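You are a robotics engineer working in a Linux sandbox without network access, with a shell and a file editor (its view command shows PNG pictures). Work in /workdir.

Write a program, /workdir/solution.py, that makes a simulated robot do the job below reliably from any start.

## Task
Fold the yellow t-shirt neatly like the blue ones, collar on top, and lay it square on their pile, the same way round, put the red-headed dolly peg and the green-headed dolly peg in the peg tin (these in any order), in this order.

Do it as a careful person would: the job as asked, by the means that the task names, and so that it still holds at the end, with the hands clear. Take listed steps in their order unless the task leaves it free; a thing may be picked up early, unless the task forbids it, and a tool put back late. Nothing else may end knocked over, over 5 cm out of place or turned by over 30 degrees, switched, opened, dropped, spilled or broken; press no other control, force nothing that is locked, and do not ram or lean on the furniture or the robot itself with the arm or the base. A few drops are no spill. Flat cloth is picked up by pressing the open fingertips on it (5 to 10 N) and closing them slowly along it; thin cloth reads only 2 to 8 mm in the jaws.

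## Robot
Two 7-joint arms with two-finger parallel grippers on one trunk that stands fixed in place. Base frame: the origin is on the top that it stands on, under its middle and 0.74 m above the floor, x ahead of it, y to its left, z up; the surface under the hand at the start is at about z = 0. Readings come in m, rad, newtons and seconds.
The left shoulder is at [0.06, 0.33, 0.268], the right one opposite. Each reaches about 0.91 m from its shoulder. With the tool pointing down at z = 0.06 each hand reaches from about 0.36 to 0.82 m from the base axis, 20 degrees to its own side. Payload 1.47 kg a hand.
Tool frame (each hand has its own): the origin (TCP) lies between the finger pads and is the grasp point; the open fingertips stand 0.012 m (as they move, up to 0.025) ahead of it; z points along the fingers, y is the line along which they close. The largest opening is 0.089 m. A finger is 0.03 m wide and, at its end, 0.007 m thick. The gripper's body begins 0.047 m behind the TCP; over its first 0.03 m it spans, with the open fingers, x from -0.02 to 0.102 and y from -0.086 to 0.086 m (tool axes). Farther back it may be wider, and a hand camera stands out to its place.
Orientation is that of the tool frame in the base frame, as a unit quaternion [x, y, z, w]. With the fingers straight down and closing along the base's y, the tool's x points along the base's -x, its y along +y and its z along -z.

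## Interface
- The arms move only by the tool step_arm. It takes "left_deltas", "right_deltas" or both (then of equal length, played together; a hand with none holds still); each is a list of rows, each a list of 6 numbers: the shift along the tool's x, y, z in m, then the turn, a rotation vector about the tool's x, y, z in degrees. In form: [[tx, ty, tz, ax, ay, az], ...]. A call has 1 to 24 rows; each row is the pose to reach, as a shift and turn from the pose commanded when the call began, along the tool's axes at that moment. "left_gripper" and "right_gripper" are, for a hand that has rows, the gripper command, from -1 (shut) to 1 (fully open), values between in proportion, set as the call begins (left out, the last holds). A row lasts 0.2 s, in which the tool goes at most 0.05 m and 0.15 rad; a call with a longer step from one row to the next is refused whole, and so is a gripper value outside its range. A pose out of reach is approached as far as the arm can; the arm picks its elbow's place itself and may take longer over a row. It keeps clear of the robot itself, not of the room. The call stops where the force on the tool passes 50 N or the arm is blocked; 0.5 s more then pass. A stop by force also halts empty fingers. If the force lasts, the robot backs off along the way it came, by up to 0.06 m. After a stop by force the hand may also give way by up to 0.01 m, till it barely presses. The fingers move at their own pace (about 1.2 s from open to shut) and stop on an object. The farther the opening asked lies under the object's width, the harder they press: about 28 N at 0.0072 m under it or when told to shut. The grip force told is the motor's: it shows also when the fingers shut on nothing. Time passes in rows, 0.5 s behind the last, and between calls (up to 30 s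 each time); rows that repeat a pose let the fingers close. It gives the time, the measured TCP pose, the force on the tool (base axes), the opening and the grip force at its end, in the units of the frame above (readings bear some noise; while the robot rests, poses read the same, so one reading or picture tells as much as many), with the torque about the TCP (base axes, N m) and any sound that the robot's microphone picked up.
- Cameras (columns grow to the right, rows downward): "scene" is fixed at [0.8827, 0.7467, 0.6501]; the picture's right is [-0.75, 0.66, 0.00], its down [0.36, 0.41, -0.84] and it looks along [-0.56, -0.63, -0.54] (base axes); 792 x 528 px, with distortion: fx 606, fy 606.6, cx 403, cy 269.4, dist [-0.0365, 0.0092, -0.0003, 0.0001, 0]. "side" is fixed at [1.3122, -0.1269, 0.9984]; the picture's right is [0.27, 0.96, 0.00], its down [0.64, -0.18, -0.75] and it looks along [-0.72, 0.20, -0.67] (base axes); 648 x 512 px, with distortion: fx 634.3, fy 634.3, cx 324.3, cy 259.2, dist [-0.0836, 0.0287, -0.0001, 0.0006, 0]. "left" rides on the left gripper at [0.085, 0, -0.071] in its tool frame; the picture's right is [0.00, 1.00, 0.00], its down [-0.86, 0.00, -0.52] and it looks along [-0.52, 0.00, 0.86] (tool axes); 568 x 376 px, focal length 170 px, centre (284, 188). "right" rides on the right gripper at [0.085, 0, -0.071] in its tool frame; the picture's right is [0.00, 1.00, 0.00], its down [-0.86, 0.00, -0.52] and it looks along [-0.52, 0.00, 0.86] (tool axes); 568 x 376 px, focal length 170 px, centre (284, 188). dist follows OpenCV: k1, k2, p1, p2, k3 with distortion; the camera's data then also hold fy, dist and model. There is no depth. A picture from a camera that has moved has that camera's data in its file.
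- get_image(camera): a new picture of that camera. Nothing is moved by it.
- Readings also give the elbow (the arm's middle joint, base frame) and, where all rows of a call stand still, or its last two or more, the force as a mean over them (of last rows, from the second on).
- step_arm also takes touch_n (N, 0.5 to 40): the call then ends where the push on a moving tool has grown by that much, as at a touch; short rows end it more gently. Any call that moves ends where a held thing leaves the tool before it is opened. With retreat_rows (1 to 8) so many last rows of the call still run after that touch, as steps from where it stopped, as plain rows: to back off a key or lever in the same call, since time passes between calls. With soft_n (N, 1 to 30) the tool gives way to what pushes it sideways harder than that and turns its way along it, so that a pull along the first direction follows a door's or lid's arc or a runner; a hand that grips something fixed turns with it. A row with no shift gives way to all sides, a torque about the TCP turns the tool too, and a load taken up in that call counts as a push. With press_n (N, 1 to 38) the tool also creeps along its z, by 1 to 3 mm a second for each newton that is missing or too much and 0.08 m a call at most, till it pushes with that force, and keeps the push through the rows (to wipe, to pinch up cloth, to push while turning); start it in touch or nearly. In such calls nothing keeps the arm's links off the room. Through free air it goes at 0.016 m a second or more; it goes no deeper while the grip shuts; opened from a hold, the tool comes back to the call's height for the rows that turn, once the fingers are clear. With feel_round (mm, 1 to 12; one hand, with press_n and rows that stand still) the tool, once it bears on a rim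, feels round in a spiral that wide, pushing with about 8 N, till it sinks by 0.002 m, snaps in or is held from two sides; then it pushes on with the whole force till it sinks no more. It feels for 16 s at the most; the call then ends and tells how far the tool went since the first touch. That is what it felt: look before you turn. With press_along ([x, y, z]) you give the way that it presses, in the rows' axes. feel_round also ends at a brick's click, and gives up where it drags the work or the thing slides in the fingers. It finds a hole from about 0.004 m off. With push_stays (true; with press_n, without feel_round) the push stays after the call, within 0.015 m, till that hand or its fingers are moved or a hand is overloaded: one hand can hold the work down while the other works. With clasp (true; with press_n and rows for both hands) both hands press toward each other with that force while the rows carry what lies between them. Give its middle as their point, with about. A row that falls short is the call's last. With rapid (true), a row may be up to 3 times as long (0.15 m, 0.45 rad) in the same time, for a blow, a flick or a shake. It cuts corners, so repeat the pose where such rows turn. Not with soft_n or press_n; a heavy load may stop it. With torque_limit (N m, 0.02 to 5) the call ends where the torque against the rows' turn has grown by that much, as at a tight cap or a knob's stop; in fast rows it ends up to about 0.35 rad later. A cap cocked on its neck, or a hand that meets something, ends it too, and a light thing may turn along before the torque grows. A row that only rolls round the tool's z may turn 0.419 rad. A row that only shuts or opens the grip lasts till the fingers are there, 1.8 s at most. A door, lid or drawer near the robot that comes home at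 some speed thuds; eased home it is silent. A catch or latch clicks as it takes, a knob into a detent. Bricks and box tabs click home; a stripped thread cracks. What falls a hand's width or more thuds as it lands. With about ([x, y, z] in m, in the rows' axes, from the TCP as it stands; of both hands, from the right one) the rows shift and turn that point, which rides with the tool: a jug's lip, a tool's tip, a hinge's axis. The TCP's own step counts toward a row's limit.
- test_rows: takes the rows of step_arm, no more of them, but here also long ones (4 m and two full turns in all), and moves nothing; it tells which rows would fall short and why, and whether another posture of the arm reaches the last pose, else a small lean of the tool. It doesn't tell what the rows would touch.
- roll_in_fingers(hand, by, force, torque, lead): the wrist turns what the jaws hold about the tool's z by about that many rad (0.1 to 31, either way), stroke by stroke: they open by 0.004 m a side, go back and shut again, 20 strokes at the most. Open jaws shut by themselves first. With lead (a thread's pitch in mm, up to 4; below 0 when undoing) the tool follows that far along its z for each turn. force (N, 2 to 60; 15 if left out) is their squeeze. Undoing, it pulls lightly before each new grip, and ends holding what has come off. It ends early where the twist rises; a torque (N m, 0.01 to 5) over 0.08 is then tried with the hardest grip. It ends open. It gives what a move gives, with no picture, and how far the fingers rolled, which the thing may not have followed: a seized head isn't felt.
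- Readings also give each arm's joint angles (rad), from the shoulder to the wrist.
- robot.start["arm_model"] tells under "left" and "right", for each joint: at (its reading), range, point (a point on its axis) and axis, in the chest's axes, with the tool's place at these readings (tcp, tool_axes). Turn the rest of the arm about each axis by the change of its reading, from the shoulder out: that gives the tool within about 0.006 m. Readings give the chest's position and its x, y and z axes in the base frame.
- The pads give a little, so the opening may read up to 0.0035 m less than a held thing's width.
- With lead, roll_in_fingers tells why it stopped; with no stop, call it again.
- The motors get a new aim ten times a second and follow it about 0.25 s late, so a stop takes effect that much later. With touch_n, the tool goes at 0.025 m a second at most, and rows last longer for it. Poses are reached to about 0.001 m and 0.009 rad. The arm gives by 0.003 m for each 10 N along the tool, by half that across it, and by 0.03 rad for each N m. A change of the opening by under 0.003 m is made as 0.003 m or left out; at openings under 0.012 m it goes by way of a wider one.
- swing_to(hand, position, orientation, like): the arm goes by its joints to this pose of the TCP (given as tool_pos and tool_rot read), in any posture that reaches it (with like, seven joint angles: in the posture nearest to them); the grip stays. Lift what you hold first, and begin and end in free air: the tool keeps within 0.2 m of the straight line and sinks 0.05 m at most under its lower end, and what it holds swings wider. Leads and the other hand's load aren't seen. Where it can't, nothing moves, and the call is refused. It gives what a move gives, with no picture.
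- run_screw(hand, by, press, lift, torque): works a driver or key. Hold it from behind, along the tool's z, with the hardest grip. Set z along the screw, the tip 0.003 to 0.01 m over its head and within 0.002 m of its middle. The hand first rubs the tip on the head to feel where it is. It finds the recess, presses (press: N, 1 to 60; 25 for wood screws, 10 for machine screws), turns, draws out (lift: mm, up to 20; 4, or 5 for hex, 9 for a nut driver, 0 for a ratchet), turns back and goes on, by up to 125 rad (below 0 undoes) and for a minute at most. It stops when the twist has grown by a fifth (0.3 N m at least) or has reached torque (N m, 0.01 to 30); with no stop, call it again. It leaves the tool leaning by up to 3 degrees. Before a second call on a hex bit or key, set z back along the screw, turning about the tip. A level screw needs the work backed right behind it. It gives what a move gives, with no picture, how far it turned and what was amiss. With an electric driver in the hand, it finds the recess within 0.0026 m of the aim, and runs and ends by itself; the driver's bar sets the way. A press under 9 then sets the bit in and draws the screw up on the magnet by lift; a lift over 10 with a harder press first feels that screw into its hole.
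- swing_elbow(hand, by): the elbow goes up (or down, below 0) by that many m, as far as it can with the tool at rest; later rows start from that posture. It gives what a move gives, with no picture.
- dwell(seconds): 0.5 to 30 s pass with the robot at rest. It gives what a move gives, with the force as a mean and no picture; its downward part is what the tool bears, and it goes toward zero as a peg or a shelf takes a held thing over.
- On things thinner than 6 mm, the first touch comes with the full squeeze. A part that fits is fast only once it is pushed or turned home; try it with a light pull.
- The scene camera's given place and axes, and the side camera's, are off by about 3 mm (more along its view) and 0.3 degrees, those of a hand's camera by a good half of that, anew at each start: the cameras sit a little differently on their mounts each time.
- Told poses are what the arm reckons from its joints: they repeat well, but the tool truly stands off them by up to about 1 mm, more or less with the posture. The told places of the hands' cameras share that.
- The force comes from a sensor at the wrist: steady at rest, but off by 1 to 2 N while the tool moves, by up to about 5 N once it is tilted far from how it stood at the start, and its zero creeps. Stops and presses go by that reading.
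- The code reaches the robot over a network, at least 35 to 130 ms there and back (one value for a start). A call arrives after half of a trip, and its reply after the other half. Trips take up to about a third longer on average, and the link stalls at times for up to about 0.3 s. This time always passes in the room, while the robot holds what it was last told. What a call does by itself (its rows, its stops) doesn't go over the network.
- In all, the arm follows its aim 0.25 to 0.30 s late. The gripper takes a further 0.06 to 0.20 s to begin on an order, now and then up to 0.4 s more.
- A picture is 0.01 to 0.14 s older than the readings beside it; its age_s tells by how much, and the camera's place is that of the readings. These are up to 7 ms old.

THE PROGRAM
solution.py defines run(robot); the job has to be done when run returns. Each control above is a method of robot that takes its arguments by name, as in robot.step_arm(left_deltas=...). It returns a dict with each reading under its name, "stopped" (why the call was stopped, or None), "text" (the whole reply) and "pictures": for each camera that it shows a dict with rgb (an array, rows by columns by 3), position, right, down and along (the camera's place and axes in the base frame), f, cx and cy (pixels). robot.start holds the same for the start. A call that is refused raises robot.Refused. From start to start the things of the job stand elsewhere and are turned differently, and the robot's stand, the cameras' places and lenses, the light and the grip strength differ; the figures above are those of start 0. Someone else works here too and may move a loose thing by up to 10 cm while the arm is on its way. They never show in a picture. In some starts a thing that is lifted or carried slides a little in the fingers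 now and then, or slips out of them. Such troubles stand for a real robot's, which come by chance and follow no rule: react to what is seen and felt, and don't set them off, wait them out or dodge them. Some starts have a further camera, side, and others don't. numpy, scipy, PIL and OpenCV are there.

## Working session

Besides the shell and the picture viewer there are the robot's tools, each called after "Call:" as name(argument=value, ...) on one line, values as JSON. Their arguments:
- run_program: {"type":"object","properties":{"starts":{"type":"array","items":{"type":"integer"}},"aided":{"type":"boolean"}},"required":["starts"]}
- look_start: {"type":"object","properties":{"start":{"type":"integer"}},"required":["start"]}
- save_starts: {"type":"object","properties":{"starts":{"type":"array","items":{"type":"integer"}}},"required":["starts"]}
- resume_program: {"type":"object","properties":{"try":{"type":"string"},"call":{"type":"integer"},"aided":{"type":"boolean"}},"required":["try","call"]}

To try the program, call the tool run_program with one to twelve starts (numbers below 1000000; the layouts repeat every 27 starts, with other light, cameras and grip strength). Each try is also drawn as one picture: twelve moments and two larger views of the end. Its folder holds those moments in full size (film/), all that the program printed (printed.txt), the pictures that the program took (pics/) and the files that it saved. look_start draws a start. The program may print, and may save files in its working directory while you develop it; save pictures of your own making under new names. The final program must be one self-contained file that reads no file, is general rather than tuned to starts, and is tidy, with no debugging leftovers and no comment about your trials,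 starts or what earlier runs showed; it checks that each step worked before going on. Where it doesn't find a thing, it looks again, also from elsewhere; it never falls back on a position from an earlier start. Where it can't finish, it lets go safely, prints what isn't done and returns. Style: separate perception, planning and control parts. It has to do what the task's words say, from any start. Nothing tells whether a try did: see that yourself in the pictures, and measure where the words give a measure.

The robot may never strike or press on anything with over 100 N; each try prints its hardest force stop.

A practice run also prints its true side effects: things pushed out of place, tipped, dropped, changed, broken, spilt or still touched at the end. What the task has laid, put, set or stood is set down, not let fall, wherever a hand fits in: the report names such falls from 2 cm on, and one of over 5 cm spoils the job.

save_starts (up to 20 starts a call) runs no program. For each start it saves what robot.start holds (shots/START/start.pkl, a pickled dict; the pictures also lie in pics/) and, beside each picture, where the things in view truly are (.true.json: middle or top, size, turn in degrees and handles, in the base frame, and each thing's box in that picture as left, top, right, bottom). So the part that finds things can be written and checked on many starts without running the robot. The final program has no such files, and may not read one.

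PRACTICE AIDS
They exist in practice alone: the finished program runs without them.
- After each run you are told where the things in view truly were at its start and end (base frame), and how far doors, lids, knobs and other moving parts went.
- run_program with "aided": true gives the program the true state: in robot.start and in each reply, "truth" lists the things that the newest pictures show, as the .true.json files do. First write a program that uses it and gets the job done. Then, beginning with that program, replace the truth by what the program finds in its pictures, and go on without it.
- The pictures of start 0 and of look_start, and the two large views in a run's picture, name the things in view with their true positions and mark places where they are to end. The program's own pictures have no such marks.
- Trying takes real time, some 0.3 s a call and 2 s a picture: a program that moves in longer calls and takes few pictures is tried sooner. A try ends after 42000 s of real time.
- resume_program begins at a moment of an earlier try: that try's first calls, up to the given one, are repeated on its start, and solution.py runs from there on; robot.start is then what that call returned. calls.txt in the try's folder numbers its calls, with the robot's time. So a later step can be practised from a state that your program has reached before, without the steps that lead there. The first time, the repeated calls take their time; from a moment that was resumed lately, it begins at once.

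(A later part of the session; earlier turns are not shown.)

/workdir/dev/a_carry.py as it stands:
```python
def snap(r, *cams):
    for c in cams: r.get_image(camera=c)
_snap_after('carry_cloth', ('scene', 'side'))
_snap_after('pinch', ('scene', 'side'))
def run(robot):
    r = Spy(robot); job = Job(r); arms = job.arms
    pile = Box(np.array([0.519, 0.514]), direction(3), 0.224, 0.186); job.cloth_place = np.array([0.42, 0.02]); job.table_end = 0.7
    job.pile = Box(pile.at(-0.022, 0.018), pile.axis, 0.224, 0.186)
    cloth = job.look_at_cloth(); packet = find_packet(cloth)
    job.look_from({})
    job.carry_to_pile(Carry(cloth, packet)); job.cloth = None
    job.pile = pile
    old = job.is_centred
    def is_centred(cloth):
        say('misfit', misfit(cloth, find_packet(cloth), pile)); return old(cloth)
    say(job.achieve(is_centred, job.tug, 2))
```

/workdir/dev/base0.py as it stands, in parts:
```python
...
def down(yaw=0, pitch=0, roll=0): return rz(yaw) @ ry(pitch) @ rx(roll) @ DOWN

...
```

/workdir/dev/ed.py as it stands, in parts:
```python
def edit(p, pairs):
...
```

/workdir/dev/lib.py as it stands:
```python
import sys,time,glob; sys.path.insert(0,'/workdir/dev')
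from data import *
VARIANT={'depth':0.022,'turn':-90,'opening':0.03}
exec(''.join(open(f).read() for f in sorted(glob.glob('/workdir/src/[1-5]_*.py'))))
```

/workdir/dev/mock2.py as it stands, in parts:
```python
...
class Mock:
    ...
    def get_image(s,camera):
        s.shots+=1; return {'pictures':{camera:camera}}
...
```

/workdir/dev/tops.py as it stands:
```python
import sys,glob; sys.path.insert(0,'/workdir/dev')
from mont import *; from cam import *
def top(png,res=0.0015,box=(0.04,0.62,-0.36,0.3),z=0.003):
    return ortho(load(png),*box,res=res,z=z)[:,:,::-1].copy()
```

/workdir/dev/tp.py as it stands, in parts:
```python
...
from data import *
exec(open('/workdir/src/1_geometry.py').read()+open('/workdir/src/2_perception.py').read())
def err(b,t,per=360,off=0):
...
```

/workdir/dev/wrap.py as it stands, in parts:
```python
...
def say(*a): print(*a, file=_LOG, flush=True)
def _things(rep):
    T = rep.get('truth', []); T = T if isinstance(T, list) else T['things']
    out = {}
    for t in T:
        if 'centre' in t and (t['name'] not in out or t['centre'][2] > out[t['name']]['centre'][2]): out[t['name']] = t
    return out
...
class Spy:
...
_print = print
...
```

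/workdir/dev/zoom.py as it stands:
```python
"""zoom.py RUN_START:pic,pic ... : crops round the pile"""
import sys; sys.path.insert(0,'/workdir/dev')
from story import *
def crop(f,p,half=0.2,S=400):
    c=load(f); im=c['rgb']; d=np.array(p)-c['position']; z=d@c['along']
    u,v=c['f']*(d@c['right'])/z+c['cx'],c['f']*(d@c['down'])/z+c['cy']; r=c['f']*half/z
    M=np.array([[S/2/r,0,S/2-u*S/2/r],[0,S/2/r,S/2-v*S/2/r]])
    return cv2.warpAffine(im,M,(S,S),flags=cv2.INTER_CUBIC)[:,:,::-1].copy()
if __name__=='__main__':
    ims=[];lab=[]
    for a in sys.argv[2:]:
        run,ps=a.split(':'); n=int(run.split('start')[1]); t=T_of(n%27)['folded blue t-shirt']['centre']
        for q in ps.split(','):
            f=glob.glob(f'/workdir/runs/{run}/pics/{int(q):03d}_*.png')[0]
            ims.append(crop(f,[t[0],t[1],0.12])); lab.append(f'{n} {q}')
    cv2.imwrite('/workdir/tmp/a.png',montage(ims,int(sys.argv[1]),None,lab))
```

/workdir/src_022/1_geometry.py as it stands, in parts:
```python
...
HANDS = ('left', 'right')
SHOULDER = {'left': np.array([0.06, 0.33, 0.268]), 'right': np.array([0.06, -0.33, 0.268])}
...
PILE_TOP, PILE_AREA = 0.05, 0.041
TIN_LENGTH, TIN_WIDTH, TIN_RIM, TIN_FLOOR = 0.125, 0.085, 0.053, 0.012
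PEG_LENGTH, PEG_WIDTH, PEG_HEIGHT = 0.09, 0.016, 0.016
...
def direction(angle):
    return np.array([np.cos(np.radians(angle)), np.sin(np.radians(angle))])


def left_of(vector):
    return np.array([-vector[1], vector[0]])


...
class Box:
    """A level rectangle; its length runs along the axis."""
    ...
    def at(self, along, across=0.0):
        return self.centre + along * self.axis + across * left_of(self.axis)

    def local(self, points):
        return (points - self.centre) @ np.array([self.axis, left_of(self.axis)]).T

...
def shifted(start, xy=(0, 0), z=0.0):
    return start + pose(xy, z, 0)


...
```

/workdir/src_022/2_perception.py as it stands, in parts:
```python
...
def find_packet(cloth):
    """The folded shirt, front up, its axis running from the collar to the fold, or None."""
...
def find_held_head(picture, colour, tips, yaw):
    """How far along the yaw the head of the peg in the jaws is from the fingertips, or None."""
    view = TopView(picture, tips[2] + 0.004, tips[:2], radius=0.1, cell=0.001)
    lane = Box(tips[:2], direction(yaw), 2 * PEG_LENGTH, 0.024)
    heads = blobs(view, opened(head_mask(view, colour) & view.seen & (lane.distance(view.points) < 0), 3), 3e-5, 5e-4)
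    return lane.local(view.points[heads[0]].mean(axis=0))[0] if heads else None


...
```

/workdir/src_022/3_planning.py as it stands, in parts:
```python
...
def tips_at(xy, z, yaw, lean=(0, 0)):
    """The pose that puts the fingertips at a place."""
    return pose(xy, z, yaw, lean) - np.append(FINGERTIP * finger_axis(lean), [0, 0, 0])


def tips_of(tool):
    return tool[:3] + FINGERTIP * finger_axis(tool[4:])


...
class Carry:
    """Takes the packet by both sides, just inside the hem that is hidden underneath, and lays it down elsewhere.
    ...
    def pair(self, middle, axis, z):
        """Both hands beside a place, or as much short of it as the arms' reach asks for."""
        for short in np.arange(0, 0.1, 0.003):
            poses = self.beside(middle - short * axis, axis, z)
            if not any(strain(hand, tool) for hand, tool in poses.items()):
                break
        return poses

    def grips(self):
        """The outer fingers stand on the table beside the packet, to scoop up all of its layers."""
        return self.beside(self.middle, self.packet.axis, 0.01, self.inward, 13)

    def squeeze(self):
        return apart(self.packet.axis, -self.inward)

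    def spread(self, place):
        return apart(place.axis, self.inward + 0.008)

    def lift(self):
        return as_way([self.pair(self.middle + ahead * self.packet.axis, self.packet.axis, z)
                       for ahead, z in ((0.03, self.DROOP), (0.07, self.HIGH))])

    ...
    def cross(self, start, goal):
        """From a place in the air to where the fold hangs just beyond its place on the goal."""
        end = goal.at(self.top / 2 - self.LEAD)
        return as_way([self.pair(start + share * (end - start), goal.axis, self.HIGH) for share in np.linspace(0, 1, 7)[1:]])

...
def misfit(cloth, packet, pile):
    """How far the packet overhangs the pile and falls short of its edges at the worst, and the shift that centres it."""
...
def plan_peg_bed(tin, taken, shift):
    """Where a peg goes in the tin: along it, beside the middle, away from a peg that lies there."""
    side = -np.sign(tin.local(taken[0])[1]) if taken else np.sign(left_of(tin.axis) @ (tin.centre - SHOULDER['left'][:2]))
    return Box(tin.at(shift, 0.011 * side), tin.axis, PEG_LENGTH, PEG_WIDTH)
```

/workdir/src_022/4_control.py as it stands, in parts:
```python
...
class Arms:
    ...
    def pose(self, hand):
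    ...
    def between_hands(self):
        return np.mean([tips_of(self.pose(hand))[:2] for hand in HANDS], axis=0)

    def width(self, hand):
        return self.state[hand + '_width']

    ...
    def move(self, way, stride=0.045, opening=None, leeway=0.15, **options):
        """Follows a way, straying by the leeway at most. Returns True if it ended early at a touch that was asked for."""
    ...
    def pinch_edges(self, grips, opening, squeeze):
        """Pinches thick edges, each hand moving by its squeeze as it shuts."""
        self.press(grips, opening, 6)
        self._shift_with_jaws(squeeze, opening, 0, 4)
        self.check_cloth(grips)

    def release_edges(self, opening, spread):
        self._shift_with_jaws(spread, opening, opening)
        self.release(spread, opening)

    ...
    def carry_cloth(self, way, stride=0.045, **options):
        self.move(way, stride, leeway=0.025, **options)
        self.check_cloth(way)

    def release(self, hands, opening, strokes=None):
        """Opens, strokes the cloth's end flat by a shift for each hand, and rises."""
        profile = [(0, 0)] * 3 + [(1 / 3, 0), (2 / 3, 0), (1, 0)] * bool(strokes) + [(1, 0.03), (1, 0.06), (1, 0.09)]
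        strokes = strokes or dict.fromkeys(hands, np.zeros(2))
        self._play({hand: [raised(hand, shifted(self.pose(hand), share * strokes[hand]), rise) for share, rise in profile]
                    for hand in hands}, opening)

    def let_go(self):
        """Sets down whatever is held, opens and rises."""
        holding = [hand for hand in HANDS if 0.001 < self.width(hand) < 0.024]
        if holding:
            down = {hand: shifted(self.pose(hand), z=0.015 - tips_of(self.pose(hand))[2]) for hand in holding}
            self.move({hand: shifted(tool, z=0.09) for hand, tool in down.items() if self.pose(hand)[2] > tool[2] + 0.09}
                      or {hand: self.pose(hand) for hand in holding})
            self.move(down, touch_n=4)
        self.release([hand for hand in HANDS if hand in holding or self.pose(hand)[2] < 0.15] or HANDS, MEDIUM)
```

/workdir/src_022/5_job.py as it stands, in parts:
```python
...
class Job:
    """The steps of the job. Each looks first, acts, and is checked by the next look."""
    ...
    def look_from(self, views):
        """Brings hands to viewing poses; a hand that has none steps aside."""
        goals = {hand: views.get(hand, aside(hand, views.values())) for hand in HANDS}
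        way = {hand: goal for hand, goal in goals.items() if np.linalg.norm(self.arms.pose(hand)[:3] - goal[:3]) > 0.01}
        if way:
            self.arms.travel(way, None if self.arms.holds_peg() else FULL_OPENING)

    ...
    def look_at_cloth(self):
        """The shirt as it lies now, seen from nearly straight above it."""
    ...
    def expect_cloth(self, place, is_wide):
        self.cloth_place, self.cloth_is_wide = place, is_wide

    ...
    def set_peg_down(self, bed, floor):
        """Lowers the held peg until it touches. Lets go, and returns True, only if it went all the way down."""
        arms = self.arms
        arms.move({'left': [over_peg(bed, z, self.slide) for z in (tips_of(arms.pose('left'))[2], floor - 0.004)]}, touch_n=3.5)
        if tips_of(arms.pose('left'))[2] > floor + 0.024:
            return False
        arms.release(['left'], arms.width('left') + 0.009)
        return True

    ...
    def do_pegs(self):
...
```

View /workdir/tmp/a.png

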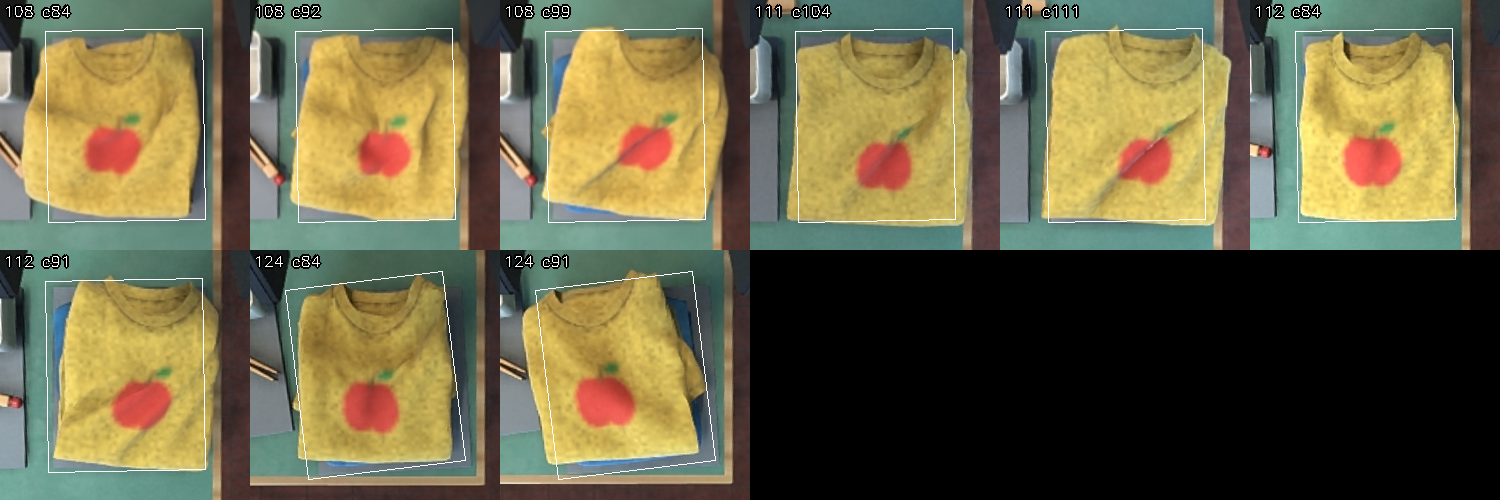

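```bash
cd /workdir && for r in 020_start81 021_start124 022_start108 022_start124; do echo == $r; grep -A14 "pinch_edges/_shift\|pinch_edges l" runs/$r/log.txt | grep -v photo | head -16 | sed -e "s/'own_corners.*'neck'/neck/" -e 's/q\[[^]]*\]//g' -e 's/F\[[^]]*\]//g' | cut -c1-250; done; python3 dev/onpile.py 020 81; python3 dev/onpile.py 021 124
```

```text
== 020_start81
[4227s t=131.6 c72] bring_to_pile/carry_to_pile/pinch_edges l:[0.359 0.072 0.031]  w7.2  r:[ 0.376 -0.056  0.032]  w6.8  
[4334s t=133.7 c73] bring_to_pile/carry_to_pile/f/carry_cloth l:[0.425 0.086 0.225]  w6.8  r:[ 0.442 -0.051  0.224]  w6.5  
     truth yellow t-shirt {'centre': [0.47, 0.021, 0.169], 'corners': [[0.383, 0.089, 0.222], [0.393, -0.064, 0.212], [0.531, -0.056, 0.117], [0.515, 0.117, 0.109]], neck: [0.381, 0.006, 0.188], 'lies_open': 0.17, 'top_z': 0.232}
[4561s t=138.6 c75] bring_to_pile/carry_to_pile/f/carry_cloth l:[0.552 0.577 0.225]  w6.8  r:[0.543 0.427 0.208]  w6.5  
     truth yellow t-shirt {'centre': [0.586, 0.507, 0.172], 'corners': [[0.503, 0.44, 0.182], [0.631, 0.42, 0.122], [0.644, 0.592, 0.11], [0.508, 0.585, 0.222]], neck: [0.507, 0.509, 0.169], 'lies_open': 0.16, 'top_z': 0.232}
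[4694s t=141.2 c77] bring_to_pile/carry_to_pile/f/carry_cloth l:[0.454 0.576 0.087]  w6.8  r:[0.453 0.428 0.083]  w6.5  
     truth yellow t-shirt {'centre': [0.516, 0.506, 0.065], 'corners': [[0.41, 0.583, 0.084], [0.408, 0.426, 0.06], [0.609, 0.422, 0.071], [0.608, 0.598, 0.074]], neck: [0.403, 0.502, 0.05], 'lies_open': 0.25, 'top_z': 0.095}
[4791s t=143.9 c79] bring_to_pile/carry_to_pile/release l:[0.453 0.575 0.178]  w44.8  r:[0.453 0.428 0.173]  w45.2  
[4801s t=146.5 c80] look_at_cloth/search/look_from l:[0.48  0.511 0.273]  w88.7  r:[ 0.347 -0.199  0.27 ]  w88.7  
     truth yellow t-shirt {'centre': [0.516, 0.505, 0.065], 'corners': [[0.407, 0.59, 0.07], [0.406, 0.418, 0.05], [0.612, 0.421, 0.066], [0.61, 0.598, 0.073]], neck: [0.401, 0.499, 0.047], 'lies_open': 0.27, 'top_z': 0.092}
       find_cloth  cloth area 0.038 hem (0.611 0.509 a-1 L0.000 W0.174) body None packet (0.510 0.505 a0 L0.208 W0.184) cpu 0.07
== 021_start124
[3913s t=129.9 c72] bring_to_pile/carry_to_pile/pinch_edges l:[0.367 0.086 0.032]  w7.3  r:[ 0.394 -0.034  0.032]  w7.3  
[4048s t=131.9 c73] bring_to_pile/carry_to_pile/f/carry_cloth l:[0.435 0.105 0.224]  w7.3  r:[ 0.459 -0.02   0.225]  w6.4  
     truth yellow t-shirt {'centre': [0.48, 0.051, 0.173], 'corners': [[0.362, 0.075, 0.195], [0.405, -0.042, 0.217], [0.538, -0.036, 0.117], [0.505, 0.149, 0.106]], neck: [0.391, 0.03, 0.182], 'lies_open': 0.17, 'top_z': 0.229}
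[4270s t=136.4 c75] bring_to_pile/carry_to_pile/f/carry_cloth l:[0.448 0.621 0.226]  w7.3  r:[0.448 0.478 0.21 ]  w6.4  
     truth yellow t-shirt {'centre': [0.485, 0.562, 0.174], 'corners': [[0.401, 0.484, 0.177], [0.526, 0.468, 0.125], [0.534, 0.655, 0.112], [0.396, 0.631, 0.218]], neck: [0.396, 0.558, 0.172], 'lies_open': 0.17, 'top_z': 0.231}
[4418s t=139.1 c77] bring_to_pile/carry_to_pile/f/carry_cloth l:[0.366 0.615 0.088]  w7.3  r:[0.372 0.475 0.082]  w6.4  
     truth yellow t-shirt {'centre': [0.424, 0.558, 0.066], 'corners': [[0.314, 0.625, 0.078], [0.321, 0.47, 0.052], [0.514, 0.466, 0.064], [0.518, 0.653, 0.055]], neck: [0.312, 0.547, 0.051], 'lies_open': 0.25, 'top_z': 0.095}
[4494s t=140.4 c79] bring_to_pile/carry_to_pile/release_edges l:[0.365 0.635 0.087]  w45.1  r:[0.376 0.454 0.081]  w45.5  
[4555s t=142.4 c80] bring_to_pile/carry_to_pile/release_edges/release l:[0.364 0.634 0.177]  w45.1  r:[0.375 0.454 0.17 ]  w45.1  
[4566s t=144.6 c81] look_at_cloth/search/look_from l:[0.386 0.558 0.274]  w88.9  r:[ 0.349 -0.2    0.267]  w88.9  
     truth yellow t-shirt {'centre': [0.423, 0.551, 0.066], 'corners': [[0.302, 0.622, 0.061], [0.319, 0.46, 0.056], [0.517, 0.46, 0.062], [0.514, 0.648, 0.064]], neck: [0.308, 0.539, 0.051], 'lies_open': 0.28, 'top_z': 0.095}
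     truth folded blue t-shirt {'centre': [0.424, 0.546, 0.039], 'yaw': 97.0, 'tilt': 0}
== 022_start108
[4707s t=141.2 c74] bring_to_pile/carry_to_pile/pinch_edges l:[0.377 0.077 0.031]  w8.1  r:[ 0.398 -0.05   0.032]  w8.7  
[4808s t=143.2 c75] bring_to_pile/carry_to_pile/f/carry_cloth l:[0.446 0.092 0.224]  w7.2  r:[ 0.465 -0.044  0.223]  w8.4  
     truth yellow t-shirt {'centre': [0.487, 0.027, 0.181], 'corners': [[0.381, 0.101, 0.202], [0.405, -0.071, 0.219], [0.556, -0.066, 0.152], [0.531, 0.123, 0.13]], neck: [0.393, 0.013, 0.173], 'lies_open': 0.21, 'top_z': 0.234}
[5058s t=147.9 c77] bring_to_pile/carry_to_pile/f/carry_cloth l:[0.557 0.571 0.228]  w7.2  r:[0.55 0.42 0.21]  w8.1  
     truth yellow t-shirt {'centre': [0.587, 0.499, 0.184], 'corners': [[0.51, 0.419, 0.161], [0.619, 0.392, 0.145], [0.647, 0.584, 0.135], [0.492, 0.588, 0.204]], neck: [0.51, 0.508, 0.153], 'lies_open': 0.18, 'top_z': 0.234}
[5228s t=150.5 c79] bring_to_pile/carry_to_pile/f/carry_cloth l:[0.482 0.568 0.087]  w7.2  r:[0.48  0.422 0.082]  w8.1  
     truth yellow t-shirt {'centre': [0.527, 0.497, 0.066], 'corners': [[0.417, 0.581, 0.068], [0.425, 0.411, 0.053], [0.604, 0.398, 0.063], [0.624, 0.591, 0.058]], neck: [0.418, 0.497, 0.051], 'lies_open': 0.26, 'top_z': 0.104}
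[5318s t=152.1 c81] bring_to_pile/carry_to_pile/release_edges l:[0.482 0.588 0.086]  w49.5  r:[0.48  0.4   0.088]  w49.5  
[5374s t=154.2 c82] bring_to_pile/carry_to_pile/release_edges/release l:[0.481 0.588 0.176]  w49.5  r:[0.48  0.4   0.178]  w49.5  
[5383s t=156.9 c83] look_at_cloth/search/look_from l:[0.482 0.514 0.274]  w88.5  r:[ 0.352 -0.199  0.272]  w88.5  
     truth yellow t-shirt {'centre': [0.527, 0.496, 0.066], 'corners': [[0.421, 0.41, 0.051], [0.606, 0.397, 0.058], [0.625, 0.59, 0.056], [0.412, 0.583, 0.057]], neck: [0.415, 0.497, 0.051], 'lies_open': 0.28, 'top_z': 0.099}
== 022_start124
[4683s t=138.8 c74] bring_to_pile/carry_to_pile/pinch_edges l:[0.356 0.087 0.032]  w8.4  r:[ 0.377 -0.026  0.032]  w11.2  
[4784s t=140.8 c75] bring_to_pile/carry_to_pile/f/carry_cloth l:[0.423 0.101 0.223]  w7.9  r:[ 0.446 -0.018  0.224]  w10.8  
     truth yellow t-shirt {'centre': [0.474, 0.049, 0.173], 'corners': [[0.382, 0.105, 0.218], [0.399, -0.024, 0.219], [0.533, -0.031, 0.13], [0.498, 0.141, 0.117]], neck: [0.387, 0.044, 0.183], 'lies_open': 0.15, 'top_z': 0.236}
[5024s t=145.3 c77] bring_to_pile/carry_to_pile/f/carry_cloth l:[0.452 0.61  0.224]  w7.9  r:[0.456 0.475 0.21 ]  w10.3  
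     truth yellow t-shirt {'centre': [0.495, 0.551, 0.176], 'corners': [[0.416, 0.479, 0.193], [0.534, 0.46, 0.131], [0.544, 0.636, 0.124], [0.412, 0.619, 0.218]], neck: [0.414, 0.561, 0.174], 'lies_open': 0.15, 'top_z': 0.236}
[5188s t=147.8 c79] bring_to_pile/carry_to_pile/f/carry_cloth l:[0.365 0.604 0.088]  w7.9  r:[0.372 0.472 0.082]  w10.3  
     truth yellow t-shirt {'centre': [0.432, 0.548, 0.067], 'corners': [[0.33, 0.471, 0.074], [0.515, 0.461, 0.069], [0.528, 0.637, 0.062], [0.324, 0.613, 0.082]], neck: [0.322, 0.551, 0.051], 'lies_open': 0.24, 'top_z': 0.103}
[5260s t=149.1 c81] bring_to_pile/carry_to_pile/release_edges l:[0.364 0.623 0.088]  w46.0  r:[0.375 0.451 0.087]  w46.4  
[5329s t=151.1 c82] bring_to_pile/carry_to_pile/release_edges/release l:[0.364 0.623 0.178]  w46.0  r:[0.376 0.451 0.178]  w46.4  
[5338s t=154.2 c83] look_at_cloth/search/look_from l:[0.387 0.558 0.273]  w88.4  r:[ 0.35 -0.2   0.27]  w88.9  
     truth yellow t-shirt {'centre': [0.431, 0.541, 0.066], 'corners': [[0.319, 0.623, 0.074], [0.328, 0.458, 0.061], [0.517, 0.454, 0.069], [0.524, 0.631, 0.056]], neck: [0.318, 0.551, 0.051], 'lies_open': 0.26, 'top_z': 0.098}
     truth folded blue t-shirt {'centre': [0.423, 0.544, 0.039], 'yaw': 97.0, 'tilt': 0}
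81 81 pile [0.519, 0.51] 91.0 top 0.092 neck [-118, -9] corners [[-115, -90], [-111, 82], [91, -91], [93, 86]]
124 82 pile [0.424, 0.546] 97.0 top 0.095 neck [-116, 7] corners [[-115, -73], [-112, 90], [82, -97], [102, 90]]
```

```bash
cd /workdir && cat dev/carryseq.py; python3 dev/carryseq.py 022 108 124 112
```

```text
"""carryseq.py RUN starts: scene/side pictures of the carry"""
import sys; sys.path.insert(0,'/workdir/dev')
from zoom import *
ims=[];lab=[]
for n in sys.argv[2:]:
    run=f'/workdir/runs/{sys.argv[1]}_start{n}'; t=T_of(int(n)%27)['folded blue t-shirt']['centre']
    P=[p for p in photos(run) if p[0].endswith('scene.png')]
    i=[k for k,p in enumerate(P) if 'carry_to_pile' in p[4]][-3]
    for k,(f,c,T,nxt,last) in enumerate(P[i:i+4]):
        ims.append(crop(f,T['yellow t-shirt']['centre'] if k<2 else [t[0],t[1]-0.03,0.09],0.2,380)); lab.append(f'{n} c{c}')
cv2.imwrite('/workdir/tmp/a.png',montage(ims,4,None,lab))
```

View /workdir/tmp/a.png

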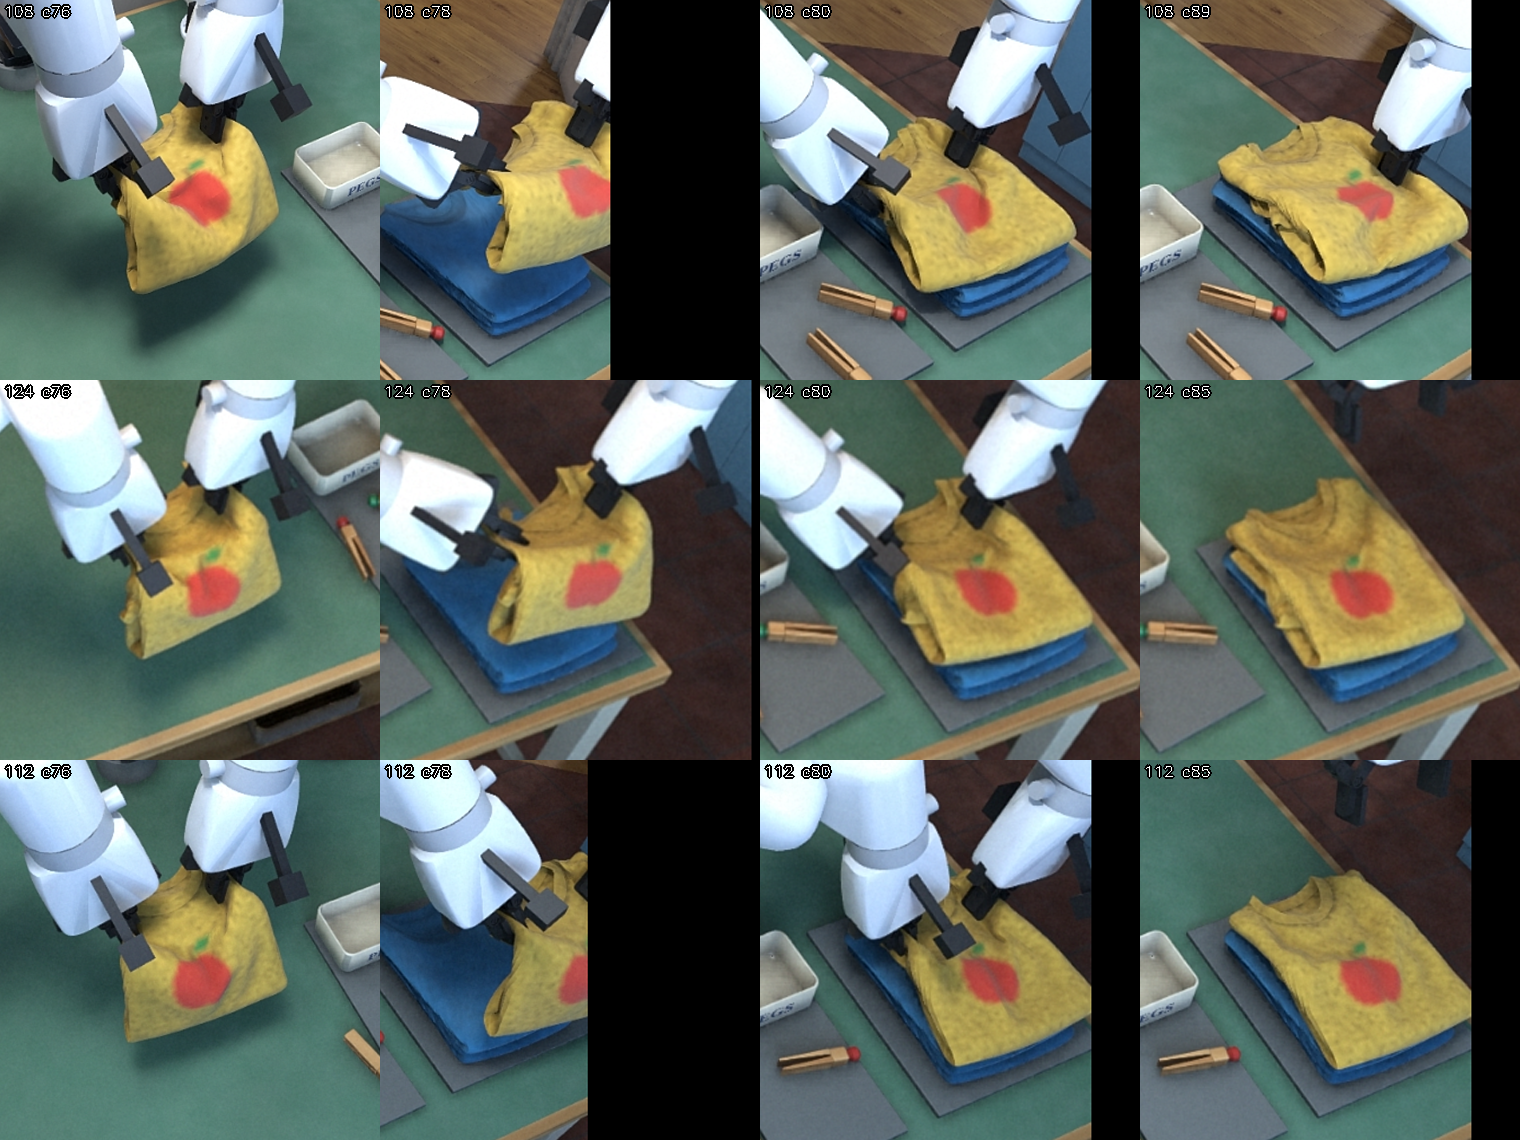

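```bash
cd /workdir && cat > tmp/e.py <<'EOF'
import sys; sys.path.insert(0,'/workdir/dev')
from ed import edit
edit('src/2_perception.py', [
("""    return lane.local(view.points[heads[0]].mean(axis=0))[0] if heads else None
""", """    if not heads:
        return None
    along = lane.local(view.points[heads[0]].mean(axis=0))[0]
    return min(along, 0.75 * along)  # beyond the fingers only the top of the head shows, and that seems farther off
""")])
edit('src/3_planning.py', [
(("    side = -np.sign(tin.local(taken[0])[1])", "\n\n"), """    across = 0.014 * np.sign(left_of(tin.axis) @ (tin.centre - SHOULDER['left'][:2]))
    if taken:
        other = tin.local(taken[0])[1]
        across = np.clip(other - 0.03 * np.sign(other), -0.016, 0.016)
    return Box(tin.at(shift, across), tin.axis, PEG_LENGTH, PEG_WIDTH)"""),
("""along it, beside the middle, away from a peg that lies there.""", """along it, beside the middle, a finger's room away from a peg that lies there.""")])
edit('src/4_control.py', [
(("        if holding:\n", "        self.release([hand for hand in HANDS if hand in holding"), """        down = {hand: shifted(self.pose(hand), z=0.015 - tips_of(self.pose(hand))[2]) for hand in holding}
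        high = {hand: shifted(tool, z=0.09) for hand, tool in down.items() if self.pose(hand)[2] > tool[2] + 0.09}
        if high:
            self.move(high)
        if down:
            self.move(down, touch_n=4)
""")])
edit('src/5_job.py', [("arms.width('left') + 0.009)", "arms.width('left') + 0.008)")])
EOF
python3 tmp/e.py && tail -12 src/3_planning.py && tail -14 src/4_control.py && sed -n 66,76p runs/022_start108/calls.txt | cut -c1-200; grep -n "c6[6-9]\]\|c7[0-3]\]\| c6[6-9] \| c7[0-3] \|CARRY" runs/022_start108/log.txt | cut -c1-220; grep "find_tin\|find_room\|find_pile" runs/022_start108/log.txt | head -5; cat dev/build.py
```

```text
    return Box(free[good][tin.distance(free[good]).argmin()], left_of(AHEAD), PEG_LENGTH, PEG_WIDTH)


def plan_peg_bed(tin, taken, shift):
    """Where a peg goes in the tin: along it, beside the middle, a finger's room away from a peg that lies there."""
    across = 0.014 * np.sign(left_of(tin.axis) @ (tin.centre - SHOULDER['left'][:2]))
    if taken:
        other = tin.local(taken[0])[1]
        across = np.clip(other - 0.03 * np.sign(other), -0.016, 0.016)
    return Box(tin.at(shift, across), tin.axis, PEG_LENGTH, PEG_WIDTH)


                    for hand in hands}, opening)

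    def let_go(self):
        """Sets down whatever is held, opens and rises."""
        holding = [hand for hand in HANDS if 0.001 < self.width(hand) < 0.024]
        down = {hand: shifted(self.pose(hand), z=0.015 - tips_of(self.pose(hand))[2]) for hand in holding}
        high = {hand: shifted(tool, z=0.09) for hand, tool in down.items() if self.pose(hand)[2] > tool[2] + 0.09}
        if high:
            self.move(high)
        if down:
            self.move(down, touch_n=4)
        self.release([hand for hand in HANDS if hand in holding or self.pose(hand)[2] < 0.15] or HANDS, MEDIUM)


66 131.0 s step_arm
67 131.1 s get_image
68 132.5 s step_arm
69 132.6 s get_image
70 133.9 s step_arm
71 136.3 s step_arm
72 137.5 s step_arm
73 138.9 s step_arm
74 141.2 s step_arm
75 143.2 s step_arm
76 143.4 s get_image
98:[4482s t=131.0 c66] look_at_cloth/search/look_from l:[0.35 0.32 0.27] F[ 0.1 -0.1 -0.2] w88.8 q[-0.1 -0.7  0.1] r:[0.381 0.02  0.273] F[-0.4  0.2  0.5] w88.8 q[ 1.1 -0.2 -0.1] 
100:   c67 photo right
102:[4487s t=132.5 c68] bring_to_pile/look_at_pile/search/look_from l:[0.48  0.511 0.272] F[-0.4 -0.5  0.3] w88.8 q[-0.1 -0.3 -0.3] r:[ 0.349 -0.2    0.27 ] F[-0.2 -0.8  0. ] w88.8 q[ 1.  -0.6 -0.4] 
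103:   c69 photo left
105:[4491s t=133.9 c70] bring_to_pile/look_from l:[0.35 0.3  0.27] F[-0.3 -0.3 -0.3] w88.8 q[-0.  -0.7  0.1] r:[ 0.349 -0.2    0.27 ] F[-0.2  0.   0.3] w88.8 q[ 1.  -0.6 -0.4] 
106:     CARRY bite 0.032 span 0.129 hem 0.181
107:[4512s t=136.3 c71] bring_to_pile/carry_to_pile/pinch_edges/press l:[0.374 0.094 0.036] F[ 0.   0.2 -0.3] w48.9 q[0.2 0.1 0.4] r:[ 0.398 -0.068  0.034] F[-0.2 -0.1  0.7] w48.9 q[ 1.2  0.2 -0.6] 
108:[4555s t=137.5 c72] bring_to_pile/carry_to_pile/pinch_edges/press/stay l:[0.374 0.093 0.03 ] F[ 0.1 -0.2  1.8] w48.9 q[0.2 0.1 0.4] r:[ 0.397 -0.066  0.03 ] F[-0.4 -0.2  1.1] w48.9 q[ 1.2  0.3 -0.6] 
109:[4604s t=138.9 c73] bring_to_pile/carry_to_pile/pinch_edges/press/stay l:[0.374 0.093 0.029] F[-2.   1.9  6.9] w49.5 q[0.2 0.1 0.4] r:[ 0.398 -0.066  0.029] F[-0.6 -1.7  5.4] w49.2 q[ 1.2  0.3 -0.6] 
       find_pile  (0.518 0.511 a2 L0.230 W0.185) cpu 0.06
       find_pile  (0.520 0.510 a2 L0.228 W0.188) cpu 0.07
       find_tin  (0.444 0.304 a90 L0.125 W0.085) cpu 0.42
       find_pile  (0.520 0.512 a2 L0.229 W0.189) cpu 0.07
       find_tin  (0.441 0.304 a90 L0.125 W0.085) cpu 0.42
"""build.py [addon.py]: solution.py = src (+ wrap + addon)"""
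import sys,glob,json; sys.path.insert(0,'/workdir/dev')
s=''.join(open(f).read() for f in sorted(glob.glob('/workdir/src/[1-5]_*.py')))
if sys.argv[1:]:
    from data import T_of
    s+=open('/workdir/dev/wrap.py').read()+'TINS = '+json.dumps([T_of(L)['yellow t-shirt']['centre'][:2] for L in range(27)])+'\n'+open(sys.argv[1]).read()
compile(s,'s','exec'); open('/workdir/solution.py','w').write(s)
```

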